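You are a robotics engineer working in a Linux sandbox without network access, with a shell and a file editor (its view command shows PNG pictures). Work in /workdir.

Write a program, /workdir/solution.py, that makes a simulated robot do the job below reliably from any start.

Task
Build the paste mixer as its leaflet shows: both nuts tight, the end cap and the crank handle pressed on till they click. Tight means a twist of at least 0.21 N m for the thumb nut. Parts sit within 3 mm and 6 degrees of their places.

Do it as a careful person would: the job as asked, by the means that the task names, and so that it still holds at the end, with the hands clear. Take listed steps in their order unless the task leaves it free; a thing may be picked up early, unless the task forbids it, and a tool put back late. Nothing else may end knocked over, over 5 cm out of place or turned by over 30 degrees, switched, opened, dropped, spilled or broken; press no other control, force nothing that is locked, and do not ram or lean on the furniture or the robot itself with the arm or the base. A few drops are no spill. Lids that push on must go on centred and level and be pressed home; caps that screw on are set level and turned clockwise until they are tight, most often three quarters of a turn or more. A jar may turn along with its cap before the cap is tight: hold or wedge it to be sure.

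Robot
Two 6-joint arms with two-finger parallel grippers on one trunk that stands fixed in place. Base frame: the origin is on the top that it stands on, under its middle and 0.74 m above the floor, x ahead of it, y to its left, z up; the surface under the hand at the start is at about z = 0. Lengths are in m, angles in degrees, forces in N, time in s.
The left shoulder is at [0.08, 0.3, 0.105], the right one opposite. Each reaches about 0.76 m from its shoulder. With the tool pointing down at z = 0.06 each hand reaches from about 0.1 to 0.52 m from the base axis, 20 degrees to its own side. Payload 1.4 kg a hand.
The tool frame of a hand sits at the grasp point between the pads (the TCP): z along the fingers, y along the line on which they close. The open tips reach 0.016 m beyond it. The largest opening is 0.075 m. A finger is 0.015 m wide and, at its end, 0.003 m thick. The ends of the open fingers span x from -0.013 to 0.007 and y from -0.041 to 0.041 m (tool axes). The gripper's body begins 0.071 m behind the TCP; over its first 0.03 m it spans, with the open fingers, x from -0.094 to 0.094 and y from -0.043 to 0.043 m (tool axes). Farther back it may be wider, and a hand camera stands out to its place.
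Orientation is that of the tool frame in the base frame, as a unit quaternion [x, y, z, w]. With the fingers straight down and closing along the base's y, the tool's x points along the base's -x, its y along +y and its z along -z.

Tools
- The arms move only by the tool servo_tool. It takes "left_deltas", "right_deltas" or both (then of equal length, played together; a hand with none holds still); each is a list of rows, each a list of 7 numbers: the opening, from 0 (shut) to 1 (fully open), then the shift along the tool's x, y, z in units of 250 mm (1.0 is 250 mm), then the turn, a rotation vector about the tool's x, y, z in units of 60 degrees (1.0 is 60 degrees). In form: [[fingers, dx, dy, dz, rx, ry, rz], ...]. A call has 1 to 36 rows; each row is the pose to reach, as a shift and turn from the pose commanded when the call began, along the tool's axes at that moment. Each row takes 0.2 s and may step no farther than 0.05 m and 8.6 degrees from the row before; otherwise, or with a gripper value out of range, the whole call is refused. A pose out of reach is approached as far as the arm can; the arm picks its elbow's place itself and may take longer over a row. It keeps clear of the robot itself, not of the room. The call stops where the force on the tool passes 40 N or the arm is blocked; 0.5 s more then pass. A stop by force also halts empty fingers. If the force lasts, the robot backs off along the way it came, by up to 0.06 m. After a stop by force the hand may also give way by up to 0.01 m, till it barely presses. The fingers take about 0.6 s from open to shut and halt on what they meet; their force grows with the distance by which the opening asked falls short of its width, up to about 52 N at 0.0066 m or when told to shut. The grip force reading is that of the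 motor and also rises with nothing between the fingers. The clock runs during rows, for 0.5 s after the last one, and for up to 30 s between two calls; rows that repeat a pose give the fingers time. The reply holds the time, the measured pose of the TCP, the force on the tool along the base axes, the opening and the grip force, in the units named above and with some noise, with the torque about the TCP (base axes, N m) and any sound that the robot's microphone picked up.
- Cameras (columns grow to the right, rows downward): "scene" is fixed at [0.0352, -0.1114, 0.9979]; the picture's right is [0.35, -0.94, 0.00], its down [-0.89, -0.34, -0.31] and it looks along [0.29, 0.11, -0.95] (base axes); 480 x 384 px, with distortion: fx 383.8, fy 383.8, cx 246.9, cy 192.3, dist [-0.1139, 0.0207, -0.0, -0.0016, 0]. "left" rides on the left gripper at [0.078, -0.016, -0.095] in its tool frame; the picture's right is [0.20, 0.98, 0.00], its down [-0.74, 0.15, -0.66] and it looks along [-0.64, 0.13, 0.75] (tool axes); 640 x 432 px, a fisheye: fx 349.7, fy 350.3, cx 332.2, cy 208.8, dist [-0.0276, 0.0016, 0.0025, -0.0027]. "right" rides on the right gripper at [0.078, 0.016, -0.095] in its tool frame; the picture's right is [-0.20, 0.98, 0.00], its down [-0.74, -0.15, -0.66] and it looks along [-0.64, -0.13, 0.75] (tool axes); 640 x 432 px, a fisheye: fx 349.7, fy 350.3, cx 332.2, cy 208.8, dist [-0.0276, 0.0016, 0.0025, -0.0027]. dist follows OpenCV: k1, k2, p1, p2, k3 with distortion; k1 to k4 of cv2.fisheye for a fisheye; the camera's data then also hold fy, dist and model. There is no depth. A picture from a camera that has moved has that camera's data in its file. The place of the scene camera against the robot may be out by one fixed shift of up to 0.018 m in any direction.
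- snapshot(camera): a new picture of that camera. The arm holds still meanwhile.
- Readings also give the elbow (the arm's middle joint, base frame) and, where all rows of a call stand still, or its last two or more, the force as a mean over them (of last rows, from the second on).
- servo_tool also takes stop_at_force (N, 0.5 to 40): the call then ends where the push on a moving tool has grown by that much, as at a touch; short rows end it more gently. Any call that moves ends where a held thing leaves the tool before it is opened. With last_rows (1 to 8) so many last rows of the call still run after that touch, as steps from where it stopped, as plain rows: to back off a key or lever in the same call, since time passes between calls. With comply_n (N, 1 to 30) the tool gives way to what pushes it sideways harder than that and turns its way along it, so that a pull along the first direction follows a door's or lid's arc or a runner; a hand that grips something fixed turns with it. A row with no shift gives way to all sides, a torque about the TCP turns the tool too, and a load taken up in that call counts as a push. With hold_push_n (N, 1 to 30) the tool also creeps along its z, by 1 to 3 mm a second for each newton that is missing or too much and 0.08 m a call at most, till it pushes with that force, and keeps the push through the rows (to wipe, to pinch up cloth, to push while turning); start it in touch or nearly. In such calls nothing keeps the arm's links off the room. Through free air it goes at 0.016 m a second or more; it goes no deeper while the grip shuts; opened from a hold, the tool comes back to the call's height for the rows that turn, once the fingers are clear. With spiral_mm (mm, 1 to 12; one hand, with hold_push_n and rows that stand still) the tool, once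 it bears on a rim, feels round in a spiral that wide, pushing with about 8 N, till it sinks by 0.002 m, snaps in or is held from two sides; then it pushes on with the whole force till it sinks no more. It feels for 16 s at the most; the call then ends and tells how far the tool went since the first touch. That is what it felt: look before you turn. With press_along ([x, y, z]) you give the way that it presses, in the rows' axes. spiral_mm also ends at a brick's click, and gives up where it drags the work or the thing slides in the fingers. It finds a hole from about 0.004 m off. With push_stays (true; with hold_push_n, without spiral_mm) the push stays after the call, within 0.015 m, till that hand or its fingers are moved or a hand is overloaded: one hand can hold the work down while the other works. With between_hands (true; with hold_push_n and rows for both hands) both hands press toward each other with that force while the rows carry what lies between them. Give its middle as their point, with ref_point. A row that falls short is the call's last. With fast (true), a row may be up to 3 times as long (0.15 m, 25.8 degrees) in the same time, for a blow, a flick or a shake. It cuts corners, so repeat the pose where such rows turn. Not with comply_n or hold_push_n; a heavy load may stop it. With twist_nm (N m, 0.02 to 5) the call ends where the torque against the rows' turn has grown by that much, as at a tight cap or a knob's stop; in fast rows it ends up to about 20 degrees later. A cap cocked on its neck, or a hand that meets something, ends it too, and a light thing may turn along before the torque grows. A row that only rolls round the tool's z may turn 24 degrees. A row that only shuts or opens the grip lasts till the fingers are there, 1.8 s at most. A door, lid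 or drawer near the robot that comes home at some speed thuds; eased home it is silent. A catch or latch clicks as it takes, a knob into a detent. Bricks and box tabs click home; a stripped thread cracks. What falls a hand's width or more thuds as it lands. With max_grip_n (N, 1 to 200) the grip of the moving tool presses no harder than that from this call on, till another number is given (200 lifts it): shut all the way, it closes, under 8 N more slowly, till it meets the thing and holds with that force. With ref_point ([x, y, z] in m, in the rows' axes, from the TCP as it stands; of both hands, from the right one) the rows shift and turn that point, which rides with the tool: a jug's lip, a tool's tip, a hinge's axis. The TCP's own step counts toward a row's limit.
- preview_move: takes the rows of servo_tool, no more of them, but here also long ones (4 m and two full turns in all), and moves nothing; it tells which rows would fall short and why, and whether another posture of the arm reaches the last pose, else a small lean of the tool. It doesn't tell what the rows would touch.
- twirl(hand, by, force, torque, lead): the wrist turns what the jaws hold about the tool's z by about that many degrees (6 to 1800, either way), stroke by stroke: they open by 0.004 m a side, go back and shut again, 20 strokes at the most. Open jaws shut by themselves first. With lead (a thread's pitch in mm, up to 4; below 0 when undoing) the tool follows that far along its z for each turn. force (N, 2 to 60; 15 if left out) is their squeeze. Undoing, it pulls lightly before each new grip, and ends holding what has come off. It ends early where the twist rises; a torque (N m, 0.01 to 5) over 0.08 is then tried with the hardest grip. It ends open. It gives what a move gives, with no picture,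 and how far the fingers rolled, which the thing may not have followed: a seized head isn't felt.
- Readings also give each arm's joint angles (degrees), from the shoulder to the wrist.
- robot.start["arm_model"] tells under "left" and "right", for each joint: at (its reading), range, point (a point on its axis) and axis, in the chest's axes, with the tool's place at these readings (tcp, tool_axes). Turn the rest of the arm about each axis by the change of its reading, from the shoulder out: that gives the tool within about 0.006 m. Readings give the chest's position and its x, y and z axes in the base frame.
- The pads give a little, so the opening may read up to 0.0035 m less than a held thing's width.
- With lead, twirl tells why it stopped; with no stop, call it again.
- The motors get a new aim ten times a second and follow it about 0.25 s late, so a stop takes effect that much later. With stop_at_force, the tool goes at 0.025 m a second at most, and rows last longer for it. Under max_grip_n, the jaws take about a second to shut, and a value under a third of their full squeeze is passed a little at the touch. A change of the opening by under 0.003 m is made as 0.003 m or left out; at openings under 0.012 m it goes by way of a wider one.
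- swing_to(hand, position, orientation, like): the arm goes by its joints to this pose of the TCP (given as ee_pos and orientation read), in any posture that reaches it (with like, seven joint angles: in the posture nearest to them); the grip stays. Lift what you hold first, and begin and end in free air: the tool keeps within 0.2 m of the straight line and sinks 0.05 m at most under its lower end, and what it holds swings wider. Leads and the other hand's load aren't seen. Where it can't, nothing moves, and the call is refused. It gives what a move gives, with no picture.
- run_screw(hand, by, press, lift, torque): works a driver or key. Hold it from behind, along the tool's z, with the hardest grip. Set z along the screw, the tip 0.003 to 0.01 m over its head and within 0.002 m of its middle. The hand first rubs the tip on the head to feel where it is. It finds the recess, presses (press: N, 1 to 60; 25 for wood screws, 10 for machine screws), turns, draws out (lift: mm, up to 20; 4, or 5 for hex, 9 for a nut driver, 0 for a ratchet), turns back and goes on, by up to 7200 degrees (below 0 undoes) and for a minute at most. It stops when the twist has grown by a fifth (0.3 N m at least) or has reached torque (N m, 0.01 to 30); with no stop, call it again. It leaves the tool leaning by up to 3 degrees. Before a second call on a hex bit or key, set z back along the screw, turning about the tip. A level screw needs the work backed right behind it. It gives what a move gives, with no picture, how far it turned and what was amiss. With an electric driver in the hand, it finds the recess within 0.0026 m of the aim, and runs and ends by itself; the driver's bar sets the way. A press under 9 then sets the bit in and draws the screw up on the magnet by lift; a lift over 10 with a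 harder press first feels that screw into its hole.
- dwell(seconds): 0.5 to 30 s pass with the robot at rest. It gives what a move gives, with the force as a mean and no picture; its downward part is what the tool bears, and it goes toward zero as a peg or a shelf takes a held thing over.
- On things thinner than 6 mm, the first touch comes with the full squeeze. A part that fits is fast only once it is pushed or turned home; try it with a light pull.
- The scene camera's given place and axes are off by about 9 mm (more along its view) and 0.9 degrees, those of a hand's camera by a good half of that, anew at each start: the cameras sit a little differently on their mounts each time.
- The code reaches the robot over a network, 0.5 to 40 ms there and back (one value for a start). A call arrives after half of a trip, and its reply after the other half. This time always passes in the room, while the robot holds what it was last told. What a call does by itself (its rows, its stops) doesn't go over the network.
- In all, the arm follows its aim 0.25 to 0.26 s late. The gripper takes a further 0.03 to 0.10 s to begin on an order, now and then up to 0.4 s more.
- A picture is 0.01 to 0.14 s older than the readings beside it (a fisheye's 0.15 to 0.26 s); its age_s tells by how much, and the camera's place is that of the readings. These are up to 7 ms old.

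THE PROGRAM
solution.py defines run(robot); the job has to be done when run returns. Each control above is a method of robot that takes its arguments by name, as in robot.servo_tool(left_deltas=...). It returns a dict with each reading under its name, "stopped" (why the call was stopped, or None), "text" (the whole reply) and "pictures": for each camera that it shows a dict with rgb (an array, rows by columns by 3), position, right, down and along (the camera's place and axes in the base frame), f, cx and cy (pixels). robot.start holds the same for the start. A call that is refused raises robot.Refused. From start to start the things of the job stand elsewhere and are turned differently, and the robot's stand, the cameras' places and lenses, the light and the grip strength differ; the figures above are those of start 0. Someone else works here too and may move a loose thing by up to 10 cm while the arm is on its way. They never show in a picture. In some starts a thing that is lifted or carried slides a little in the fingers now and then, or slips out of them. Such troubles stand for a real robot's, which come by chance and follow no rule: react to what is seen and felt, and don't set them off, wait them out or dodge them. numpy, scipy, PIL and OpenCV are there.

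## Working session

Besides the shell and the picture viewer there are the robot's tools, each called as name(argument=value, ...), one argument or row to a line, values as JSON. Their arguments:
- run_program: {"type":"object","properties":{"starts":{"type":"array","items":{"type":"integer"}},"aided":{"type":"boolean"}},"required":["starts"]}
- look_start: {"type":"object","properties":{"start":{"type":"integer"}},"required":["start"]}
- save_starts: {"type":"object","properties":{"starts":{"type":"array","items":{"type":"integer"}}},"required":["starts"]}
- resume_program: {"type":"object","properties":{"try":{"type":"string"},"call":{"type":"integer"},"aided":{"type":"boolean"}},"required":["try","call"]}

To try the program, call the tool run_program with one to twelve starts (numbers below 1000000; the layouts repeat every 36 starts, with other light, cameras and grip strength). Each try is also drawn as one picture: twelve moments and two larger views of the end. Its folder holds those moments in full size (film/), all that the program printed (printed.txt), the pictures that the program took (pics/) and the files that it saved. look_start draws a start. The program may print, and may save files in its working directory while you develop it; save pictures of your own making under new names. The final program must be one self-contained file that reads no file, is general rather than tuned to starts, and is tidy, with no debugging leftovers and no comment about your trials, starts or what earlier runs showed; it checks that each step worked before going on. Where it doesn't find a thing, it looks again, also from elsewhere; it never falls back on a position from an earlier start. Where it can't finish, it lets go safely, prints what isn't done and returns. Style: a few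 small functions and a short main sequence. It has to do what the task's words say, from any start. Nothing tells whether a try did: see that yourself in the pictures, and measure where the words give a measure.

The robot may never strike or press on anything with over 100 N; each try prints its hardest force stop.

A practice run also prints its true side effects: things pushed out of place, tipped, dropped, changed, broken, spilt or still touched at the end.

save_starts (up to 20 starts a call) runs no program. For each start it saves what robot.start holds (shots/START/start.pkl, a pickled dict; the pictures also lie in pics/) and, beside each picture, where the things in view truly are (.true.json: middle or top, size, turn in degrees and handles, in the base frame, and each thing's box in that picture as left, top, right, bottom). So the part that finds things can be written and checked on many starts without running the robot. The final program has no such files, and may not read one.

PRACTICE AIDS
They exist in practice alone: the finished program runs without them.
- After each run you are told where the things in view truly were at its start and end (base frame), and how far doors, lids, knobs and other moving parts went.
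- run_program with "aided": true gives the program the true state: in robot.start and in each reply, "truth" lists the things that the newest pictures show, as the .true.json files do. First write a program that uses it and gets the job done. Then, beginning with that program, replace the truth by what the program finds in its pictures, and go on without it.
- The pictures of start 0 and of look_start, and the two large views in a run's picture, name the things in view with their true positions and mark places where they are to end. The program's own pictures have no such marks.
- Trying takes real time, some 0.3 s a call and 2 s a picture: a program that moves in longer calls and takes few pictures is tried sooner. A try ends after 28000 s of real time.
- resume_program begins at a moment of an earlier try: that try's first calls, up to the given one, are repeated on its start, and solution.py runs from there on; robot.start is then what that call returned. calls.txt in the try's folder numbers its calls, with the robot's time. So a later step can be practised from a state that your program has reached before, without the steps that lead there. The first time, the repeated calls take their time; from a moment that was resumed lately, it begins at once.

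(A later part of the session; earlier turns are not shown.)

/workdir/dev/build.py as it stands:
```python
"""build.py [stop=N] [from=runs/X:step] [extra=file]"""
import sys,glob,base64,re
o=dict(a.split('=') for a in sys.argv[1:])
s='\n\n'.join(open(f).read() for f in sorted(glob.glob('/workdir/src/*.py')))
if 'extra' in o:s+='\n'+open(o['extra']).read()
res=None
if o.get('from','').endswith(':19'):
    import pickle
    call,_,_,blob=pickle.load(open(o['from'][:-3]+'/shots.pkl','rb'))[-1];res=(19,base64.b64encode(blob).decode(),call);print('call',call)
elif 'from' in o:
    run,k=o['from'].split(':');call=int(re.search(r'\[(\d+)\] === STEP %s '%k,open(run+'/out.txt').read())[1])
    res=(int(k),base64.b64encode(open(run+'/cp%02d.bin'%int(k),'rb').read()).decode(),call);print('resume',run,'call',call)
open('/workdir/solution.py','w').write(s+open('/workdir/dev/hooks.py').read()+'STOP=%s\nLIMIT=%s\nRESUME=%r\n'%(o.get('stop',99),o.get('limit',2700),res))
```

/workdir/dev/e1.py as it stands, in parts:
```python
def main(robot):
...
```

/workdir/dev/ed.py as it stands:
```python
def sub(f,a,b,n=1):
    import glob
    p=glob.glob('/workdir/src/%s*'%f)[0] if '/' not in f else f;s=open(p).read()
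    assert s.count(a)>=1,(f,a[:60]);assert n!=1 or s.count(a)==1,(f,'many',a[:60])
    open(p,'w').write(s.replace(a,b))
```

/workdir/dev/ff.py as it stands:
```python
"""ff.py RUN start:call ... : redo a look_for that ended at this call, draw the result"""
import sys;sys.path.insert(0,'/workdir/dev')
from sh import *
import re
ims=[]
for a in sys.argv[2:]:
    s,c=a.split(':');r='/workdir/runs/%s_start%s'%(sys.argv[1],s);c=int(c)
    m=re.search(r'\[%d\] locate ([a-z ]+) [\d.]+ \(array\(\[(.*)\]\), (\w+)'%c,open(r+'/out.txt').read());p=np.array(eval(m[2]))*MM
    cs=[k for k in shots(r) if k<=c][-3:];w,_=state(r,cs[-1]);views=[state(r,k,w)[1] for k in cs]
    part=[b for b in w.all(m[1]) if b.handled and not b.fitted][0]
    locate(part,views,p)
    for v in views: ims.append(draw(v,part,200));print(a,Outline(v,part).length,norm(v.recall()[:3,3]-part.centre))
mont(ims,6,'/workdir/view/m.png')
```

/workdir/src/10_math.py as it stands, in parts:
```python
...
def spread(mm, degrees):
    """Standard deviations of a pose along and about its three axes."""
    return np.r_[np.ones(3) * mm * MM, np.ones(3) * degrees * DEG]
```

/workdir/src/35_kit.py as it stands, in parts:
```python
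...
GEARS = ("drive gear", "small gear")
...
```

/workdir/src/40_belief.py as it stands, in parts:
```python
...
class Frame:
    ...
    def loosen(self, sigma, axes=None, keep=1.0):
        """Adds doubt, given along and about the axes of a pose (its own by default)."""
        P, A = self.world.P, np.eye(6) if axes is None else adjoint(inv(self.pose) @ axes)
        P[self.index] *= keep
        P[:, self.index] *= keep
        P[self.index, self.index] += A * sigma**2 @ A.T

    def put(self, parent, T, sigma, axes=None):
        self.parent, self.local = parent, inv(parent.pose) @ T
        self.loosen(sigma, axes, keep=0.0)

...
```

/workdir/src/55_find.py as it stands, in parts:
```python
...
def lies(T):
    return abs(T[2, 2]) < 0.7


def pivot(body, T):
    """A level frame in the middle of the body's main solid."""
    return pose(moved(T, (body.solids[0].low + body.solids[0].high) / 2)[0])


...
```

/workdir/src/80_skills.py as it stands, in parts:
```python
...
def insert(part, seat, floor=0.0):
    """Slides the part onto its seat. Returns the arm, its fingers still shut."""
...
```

```bash
cd /workdir && cat src/50_vision.py
```

```text
# ---------------------------------------------------------------- seeing

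OPPONENT = np.float32([[0.15, 0.15, 0.15], [1, -1, 0], [0.45, 0.45, -0.9]])


def tone(rgb):
    """Brightness, redness and yellowness on a log scale, where light and colour cast only add a constant."""
    return np.log(np.float32(rgb) + 12) @ OPPONENT.T


def sample(image, pixels):
    return cv2.remap(image, np.float32(pixels), None, cv2.INTER_LINEAR, borderMode=cv2.BORDER_REPLICATE)


def likeness(seen, expected):
    """1 where a step in tone is the expected one, 0 where there is none, below 0 where it is the reverse."""
    dot = lambda a, b: np.einsum("...c,...c->...", a, b)
    return 2 * dot(seen, expected) / (dot(seen, seen) + dot(expected, expected))


class View:
    """A picture of a hand camera, with the arm's readings at that time."""

    def __init__(self, arm, picture):
        self.arm, self.reading, self.width = arm, arm.reading, arm.width
        self.focal, self.axis = np.array([picture["f"], picture["fy"]]), np.array([picture["cx"], picture["cy"]])
        self.lens = np.r_[picture["dist"][::-1], 1]
        self.rgb = np.ascontiguousarray(picture["rgb"], np.uint8)
        self.soft = cv2.GaussianBlur(self.rgb, (0, 0), 0.8)
        self.clear = np.uint8(self.shows(np.indices(self.rgb.shape[1::-1]).T)).copy()
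        for body in arm.fingers:
            points = np.vstack([solid.points for solid in body.solids])
            pixels = np.int32(self.project(moved(inv(arm.camera.local) @ body.local, points)))
            for z in np.arange(-0.06, 0.02, 0.01):
                cv2.fillConvexPoly(self.clear, cv2.convexHull(pixels[np.abs(points[:, 2] - z) < 0.009]), 0)
        rail = np.c_[np.full(9, 0.01), np.linspace(-0.08, 0.08, 9), np.full(9, -0.055)]
        rail = self.project(moved(inv(arm.camera.local), rail))
        cv2.fillPoly(self.clear, [np.int32(np.vstack([rail, rail[::-1] + [0, 300]]))], 0)
        self.clear = cv2.erode(self.clear, np.ones((9, 9)))
        self.gain = np.float32(GREY / (np.median(self.rgb[self.clear > 0][::50], 0) + 1))

    def tones(self, pixels):
        return tone(sample(self.soft, pixels) * self.gain)

    def recall(self):
        self.arm.assume(self.reading, self.width)
        return self.arm.camera.pose

    def project(self, points):
        out = np.hypot(points[..., 0], points[..., 1]) + 1e-12
        angle = np.arctan2(out, points[..., 2])
        bent = angle * np.polyval(self.lens, np.minimum(angle, 1.3) ** 2)
        return points[..., :2] * (bent / out)[..., None] * self.focal + self.axis

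    def shows(self, pixels, border=5):
        inside = (pixels > border) & (pixels < np.array(self.rgb.shape[1::-1]) - border)
        return inside.all(-1) & (norm((pixels - self.axis) / self.focal, axis=-1) < 0.98)


class Outline:
    """The edges of a body that a view ought to show, each with the step in tone across it."""

    def __init__(self, view, body, solids=None):
        camera, T = view.recall(), body.pose
        self.view, self.body, self.base = view, body, inv(camera) @ T
        solids = [solid for solid in solids or body.solids if solid.paint]
        pieces = [solid.outline(inv(self.base)[:3, 3]) for solid in solids]
        points, tangents, normals = (np.vstack(a) for a in zip(*pieces))
        paints = np.repeat([solid.paint for solid in solids], [len(p[0]) for p in pieces], 0)
        pixels, ahead, beside = (view.project(moved(self.base, points + d)) for d in (0, tangents, 0.1 * MM * normals))
        clear, behind = backdrop(body.world, camera[:3, 3], moved(T, points + 0.6 * MM * normals))
        steps = tone(paints) - tone(behind)
        keep = clear & view.shows(pixels) & (norm(steps, axis=1) > 0.1)
        across = unit((ahead - pixels)[:, ::-1] * [1, -1])
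        across *= np.sign(np.sum(across * (beside - pixels), 1, keepdims=True))
        self.points, self.across, self.steps = points[keep], across[keep], steps[keep]
        self.lengths = np.minimum(norm(ahead - pixels, axis=1), 6)[keep]
        self.length = self.lengths.sum()

    def placed(self, twist):
        """The points' pixels once the body has moved by a twist, and how they follow a further one."""
        twists = twist + np.vstack([np.zeros(6), 1e-5 * np.eye(6)])
        pixels = self.view.project(moved(self.base @ from_twist(twists), self.points))
        return pixels[0], (pixels[1:] - pixels[0]) / 1e-5

    def search(self, doubt):
        """The best of many poses within the doubt, found by narrowing in on the good ones."""
        values, vectors = np.linalg.eigh(doubt)
        root = (vectors * np.sqrt(np.abs(values))).T
        some = np.searchsorted(np.cumsum(self.lengths), (np.arange(90) + 0.5) / 90 * self.length)
        best, scatter = np.zeros(6), 2.25 * np.eye(6)
        for _ in range(8):
            pixels, J = self.placed(best @ root)
            pixels, J, across = pixels[some], np.tensordot(root, J[:, some], 1), self.across[some]
            slide = np.einsum("knc,nc->nk", J, across)
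            reach = np.sqrt(np.mean(np.sum(slide @ scatter * slide, 1)))
            if reach < 1.2:
                break
            tries = RANDOM.multivariate_normal(np.zeros(6), scatter, 300)
            at, apart = pixels + np.tensordot(tries, J, 1), np.clip(reach / 3, 1.5, 12) * across
            seen = self.view.tones(at - apart) - self.view.tones(at + apart)
            scores = likeness(seen, self.steps[some]).mean(1) - 0.004 * np.sum((best + tries) ** 2, 1)
            good = tries[np.argsort(-scores)[:24]]
            best, scatter = best + good[:8].mean(0), np.cov(good.T) + 0.02 * scatter
        return best @ root

    def edges(self, pixels, reach):
        """How far out from each pixel its edge lies, and whether there is one."""
        offsets = np.arange(-reach - 3, reach + 3.1, 0.5)
        colours = sample(self.view.rgb, pixels[:, None] + offsets[:, None] * self.across[:, None]) * self.view.gain
        tones = tone(gaussian_filter1d(colours, 1.2, axis=1))
        steps = tones[:, 3:-9] - tones[:, 9:-3]
        strength = np.einsum("nkc,nc->nk", steps, unit(self.steps))
        rows, peak = np.arange(len(pixels)), (strength * (1 - 0.3 * (offsets[6:-6] / reach) ** 2)).argmax(1)
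        window = colours[rows[:, None], peak[:, None] + np.arange(13)] @ OPPONENT.T
        profile = np.einsum("nkc,nc->nk", window, window[:, -4:].mean(1) - window[:, :4].mean(1))
        slope = np.maximum(gaussian_filter1d(profile, 1, axis=1, order=1), 0) ** 2 + 1e-9
        out = offsets[peak] + slope @ np.arange(13) / slope.sum(1) / 2 + 0.4 * norm(self.steps[:, 1:], axis=1)
        return out, (likeness(steps[rows, peak], self.steps) > 0.3) & (np.abs(out) < reach)

    def fit(self, doubt):
        """Lays the outline on the picture's edges and returns the share of it that found one."""
        if self.length < 25:
            return 0.0
        self.twist = self.search(doubt)
        for reach in (4, 3, 2.5):
            pixels, J = self.placed(self.twist)
            out, found = self.edges(pixels, reach)
            A = np.einsum("knc,nc->nk", J, self.across)
            wanted = out + A @ self.twist
            for _ in range(3):
                weights = found * self.lengths / (1 + (out / (reach / 4)) ** 2) ** 2 * 60 / (self.length + 150)
                swell = weights / (weights.sum() + 0.35**-2)
                B = (A - swell @ A).T * weights
                self.information, self.pull = B @ A, B @ wanted
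                self.twist = np.linalg.solve(np.eye(6) + doubt @ self.information, doubt @ self.pull)
                out = wanted - A @ self.twist
                self.swell = swell @ out
                out -= swell @ out
        self.good, self.out = found & (np.abs(out) < 1.0), out
        return self.lengths @ self.good / self.length


def backdrop(world, eye, points, ignore=()):
    """Whether the eye sees each point, and the paint of what lies behind it."""
    (front, depth), paint = np.full((2, len(points)), np.inf), np.tile(GREY, (len(points), 1))
    rays = unit(points - eye)
    for body in world.bodies:
        if body.known and body not in ignore:
            to_body = inv(body.pose)
            origin = moved(to_body, eye)[0]
            toward = (body.middle - origin) @ to_body[:3, :3]
            near = np.flatnonzero(toward @ toward - np.maximum(rays @ toward, 0) ** 2 < body.size @ body.size / 4)
            for solid in body.solids if len(near) else []:
                hit = solid.hit(origin, moved(to_body, points[near]))
                front[near], first = np.minimum(front[near], hit), hit < depth[near]
                if solid.paint:
                    depth[near[first]], paint[near[first]] = hit[first], solid.paint
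    return (1 - front) * norm(points - eye, axis=1) < 4 * MM, paint


def match(view, body, least=0.5):
    """Corrects the belief by how the view shows the body. Returns the outline's matched share and its length."""
    outline = Outline(view, body)
    share = outline.fit(body.doubt(view.arm.camera)) / FAINT.get(body.name, 1)
    if share > least:
        trust = 0.02 if body.name == "bowl" else 1
        body.world.update(body.against(view.arm.camera), trust * outline.information, trust * outline.pull)
    return share, outline.length


def pooled(matches):
    """The matched share of several outlines together."""
    share, length = np.reshape(matches, (-1, 2)).T
    return share @ length / (length.sum() + 1)


def track(view, bodies, jolts, axes=None, enough=0.5):
    """Matches bodies where frames may have had jolts; these are believed only if they halve a large misfit."""
    world = view.arm.world
    before = world.saved()
    calm = pooled([match(view, body) for body in bodies])
    best = calm, world.saved()
    for _ in range(2 * (calm < enough)):
        world.restore(before)
        for scale in (1, 0.25):
            for frame, jolt in jolts.items():
                frame.loosen(scale * jolt, axes)
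            share = pooled([match(view, body, 0.35) for body in bodies])
        if min(share, 1) > max(best[0], (1 + calm) / 2):
            note("  jolt", bodies[0].name, "%.2f -> %.2f" % (best[0], share))  #DEV
            best = share, world.saved()
    world.restore(best[1])
    return best[0]
```

View /workdir/view/m.png

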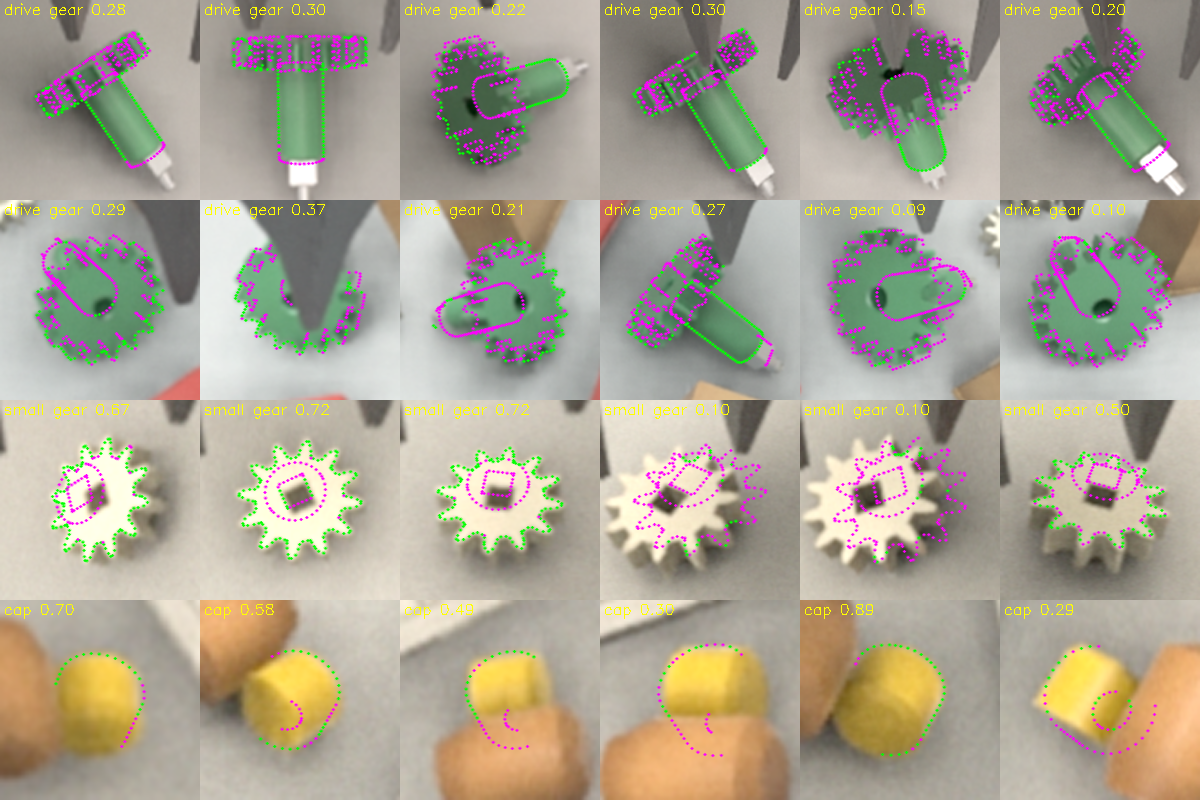

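```bash
cd /workdir && cat dev/ed.py && python3 - <<'E'
import sys;sys.path.insert(0,'dev')
from ed import sub
sub('55','''alike = [solid for solid in body.solids if solid.paint == main.paint]''','''alike = [solid for solid in body.solids if solid.paint == main.paint or solid.paint and lies(rest)]''')
sub('55','''    body.put(body.world, T, spread([mm, mm, height], [tilt, tilt, degrees]), pivot(body, T))
    body.known = True''','''    body.put(body.world, T, spread([mm, mm, height], [tilt, tilt, degrees]), pivot(body, T))
    body.loosen(spread(0, [0, 0, 7 * (body.name in GEARS and lies(T))]))
    body.known = True''')
E
sed -n 1,190p src/40_belief.py; sed -i 's/    for v in views: ims.append(draw/    part.known=True\n    for v in views: ims.append(draw/' dev/ff.py; python3 dev/ff.py 037 94:667 94:779 95:617 95:645 95:747 95:775
```

```text
def sub(f,a,b,n=1):
    import glob
    p=glob.glob('/workdir/src/%s*'%f)[0] if '/' not in f else f;s=open(p).read()
    assert s.count(a)>=1,(f,a[:60]);assert n!=1 or s.count(a)==1,(f,'many',a[:60])
    open(p,'w').write(s.replace(a,b))
# ---------------------------------------------------------------- what is believed about the scene

class Frame:
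    """A pose on a parent frame, whose error is a part of the filter's state."""

    def __init__(self, parent, local, sigma):
        self.world, self.parent, self.local = parent.world, parent, local
        self.index = self.world.enrol(self, sigma)

    @property
    def pose(self):
        return self.parent.pose @ self.local

    def motion(self):
        """How the filter's state moves this frame, as a twist in the base frame."""
        J = self.parent.motion()
        J[:, self.index] += adjoint(self.pose)
        return J

    def correct(self, error):
        self.local = self.local @ from_twist(error)

    def against(self, other):
        """How the filter's state moves this frame against another, in its own axes."""
        return adjoint(inv(self.pose)) @ (self.motion() - other.motion())

    def doubt(self, other):
        H = self.against(other)
        return H @ self.world.P @ H.T

    def attach(self, parent):
        H, P = self.against(parent), self.world.P
        self.parent, self.local = parent, inv(parent.pose) @ self.pose
        P[self.index] = H @ P
        P[:, self.index] = P @ H.T

    def recast(self, T):
        """Names another pose of the same rigid thing as the frame."""
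        A, P = adjoint(inv(T) @ self.pose), self.world.P
        self.local = inv(self.parent.pose) @ T
        P[self.index] = A @ P[self.index]
        P[:, self.index] = P[:, self.index] @ A.T

    def loosen(self, sigma, axes=None, keep=1.0):
        """Adds doubt, given along and about the axes of a pose (its own by default)."""
        P, A = self.world.P, np.eye(6) if axes is None else adjoint(inv(self.pose) @ axes)
        P[self.index] *= keep
        P[:, self.index] *= keep
        P[self.index, self.index] += A * sigma**2 @ A.T

    def put(self, parent, T, sigma, axes=None):
        self.parent, self.local = parent, inv(parent.pose) @ T
        self.loosen(sigma, axes, keep=0.0)

    def tie(self, other, T, sigma, axes=None):
        """Takes in that this frame is at the pose T, which moves with the other frame."""
        axes = self.pose if axes is None else axes
        error = to_twist(inv(axes) @ T @ inv(self.pose) @ axes)
        self.world.update(adjoint(inv(axes) @ self.pose) @ self.against(other), np.diag(sigma**-2), error / sigma**2)


class Joints(Frame):
    """The arm's chain: each joint has an unknown offset and sags by an unknown amount."""

    def __init__(self, parent):
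        super().__init__(parent, np.eye(4), np.r_[np.radians([0.6, 0.7, 0.9, 2, 2, 2.5]), 0, 0.04, 0.05, 0.15, 0.2, 0])
        self.errors, self.reading = np.zeros((2, 6)), np.zeros(6)

    def bend(self, q):
        return self.errors[0] + self.errors[1] * levers(q)

    def correct(self, error):
        self.errors = self.errors + error.reshape(2, 6)
        points, axes, self.local = chain(self.reading + self.bend(self.reading))
        twists = np.c_[np.cross(points, axes), axes].T
        self.twists = np.c_[twists, twists * levers(self.reading)]

    def motion(self):
        J = self.parent.motion()
        J[:, self.index] += adjoint(self.parent.pose) @ self.twists
        return J


class Body(Frame):
    """A frame with a shape. The ends of a long one sway when it is carried."""

    def __init__(self, parent, name, solids, known=False):
        super().__init__(parent, np.eye(4), np.zeros(6))
        self.name, self.solids, self.known = name, solids, known
        self.fitted = self.trusted = self.handled = False
        low, high = np.min([s.low for s in solids], 0), np.max([s.high for s in solids], 0)
        self.middle, self.size = (low + high) / 2, high - low
        self.sway = 0.06 * max(self.size[0] - 0.1, 0)
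        self.world.bodies.append(self)

    @property
    def centre(self):
        return moved(self.pose, self.middle)[0]

    @property
    def points(self):
        points = np.vstack([solid.points for solid in self.solids])
        return points[::len(points) // 150 + 1]

    @property
    def rests(self):
        return RESTS[self.name] + FALLS.get(self.name, []) * self.handled


class World:
    """The base frame, and the Kalman filter over the errors of all frames in it."""

    pose, clicks, area = np.eye(4), 0, True

    def __init__(self):
        self.world, self.P, self.frames, self.bodies, self.arms = self, np.zeros((0, 0)), [], [], []

    def enrol(self, frame, sigma):
        index = slice(len(self.P), len(self.P) + len(sigma))
        self.P = np.pad(self.P, (0, len(sigma)))
        self.P[index, index] = np.diag(sigma**2)
        self.frames.append(frame)
        return index

    def motion(self):
        return np.zeros((6, len(self.P)))

    def update(self, H, information, pull):
        PH = self.P @ H.T
        gain = PH @ inv(np.eye(len(H)) + information @ H @ PH)
        self.P -= gain @ information @ PH.T
        self.P = (self.P + self.P.T) / 2
        for frame in self.frames:
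            frame.correct(gain[frame.index] @ pull)

    def all(self, name):
        return [body for body in self.bodies if body.name == name]

    def nearest_arm(self, place):
        return self.arms[int(place[1] < 0)]

    @property
    def framework(self):
        return [body for body in self.bodies if body.name in FRAMEWORK and body.fitted]

    def now(self):
        """Returns to the arms' present readings after older pictures have been gone through."""
        for arm in self.arms:
            arm.assume(arm.reading, arm.width)

    def saved(self):
        return self.P.copy(), [dict(vars(frame)) for frame in self.frames]

    def restore(self, saved):
        self.P = saved[0].copy()
        for frame, state in zip(self.frames, saved[1]):
            vars(frame).update(state)


class Rig:
    """Where an arm's hand, fingers and camera truly are, given its readings."""

    WANDER = spread(0.5, 0.18)

    def __init__(self, world, side):
        self.world, self.side, self.sign = world, side, 1 if side == "left" else -1
        self.root = pose([0.06, 0.3 * self.sign, 0.105])
        self.foot = Frame(world, self.root, spread([8, 3, 2.5], [0.25, 0.9, 0.1]))
        self.joints = Joints(self.foot)
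        self.hand = Body(self.joints, "hand", PALM, known=True)
        self.hand.loosen(self.WANDER)
        self.camera = Frame(self.hand, MOUNT[side], spread([3, 3.5, 5], 0.4))
        self.fingers = [Body(self.hand, "finger", finger(side), known=True) for side in (1, -1)]
        world.arms.append(self)

    def assume(self, reading, width):
        keep = np.exp(-norm(reading - self.joints.reading) / (60 * DEG))
        self.joints.reading = reading
        self.joints.correct(np.zeros(12))
        self.hand.local = from_twist(keep * to_twist(self.hand.local))
        self.hand.loosen(self.WANDER * np.sqrt(1 - keep**2), keep=keep)
        for body, side in zip(self.fingers, (1, -1)):
            body.local = pose([0, side * width / 2, 0])

    def pose_at(self, q):
        return self.foot.pose @ forward(q + self.joints.bend(q)) @ self.hand.local

    def reading_for(self, T):
        q = inverse(inv(self.foot.pose) @ T @ inv(self.hand.local))
        return q - self.joints.bend(q - self.joints.errors[0])
locate drive gear 0.83 (array([287.65, 266.56,  28.33]), True)
94:667 290.2302763859251 0.26380535645855746
94:667 287.2292817275698 0.2637101577813721
94:667 320.07208151676826 0.2647655950069541
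locate drive gear 0.88 (array([285.56, 266.65,  28.9 ]), True)
94:779 377.3153540025677 0.18641984286066887
94:779 397.2849233927927 0.18889737950261504
94:779 361.3827062509688 0.18753659317778912
locate drive gear 0.89 (array([ 428.93, -112.31,   28.06]), True)
95:617 287.4386188667037 0.3020833333258516
95:617 194.48140470865243 0.30479002335308714
95:617 294.88502411760464 0.29977608181994114
locate drive gear 0.88 (array([ 427.76, -112.85,   28.12]), True)
95:645 417.70728971027347 0.18893331690315288
95:645 482.9927449532676 0.19279011472899035
95:645 468.5241962049265 0.1963297290004039
locate drive gear 0.87 (array([ 427.69, -111.81,   28.05]), True)
95:747 336.0036237413449 0.26492478349808185
95:747 358.8213378252546 0.26262765808687255
95:747 338.3940225776845 0.2641548270382213
locate drive gear 0.89 (array([ 428.03, -112.64,   27.95]), True)
95:775 492.9615523891082 0.19054097422275562
95:775 452.1160425417829 0.19373611494415371
95:775 467.0505144593352 0.18917625418030257
```

```bash
cd /workdir && cp -r src bak/src_038 && python3 dev/build.py limit=4800 && grep -c TESTDROP solution.py; df -h /workdir | tail -1
```

```text
0
/dev/vda        252G  6.8G   75G   9% /
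```

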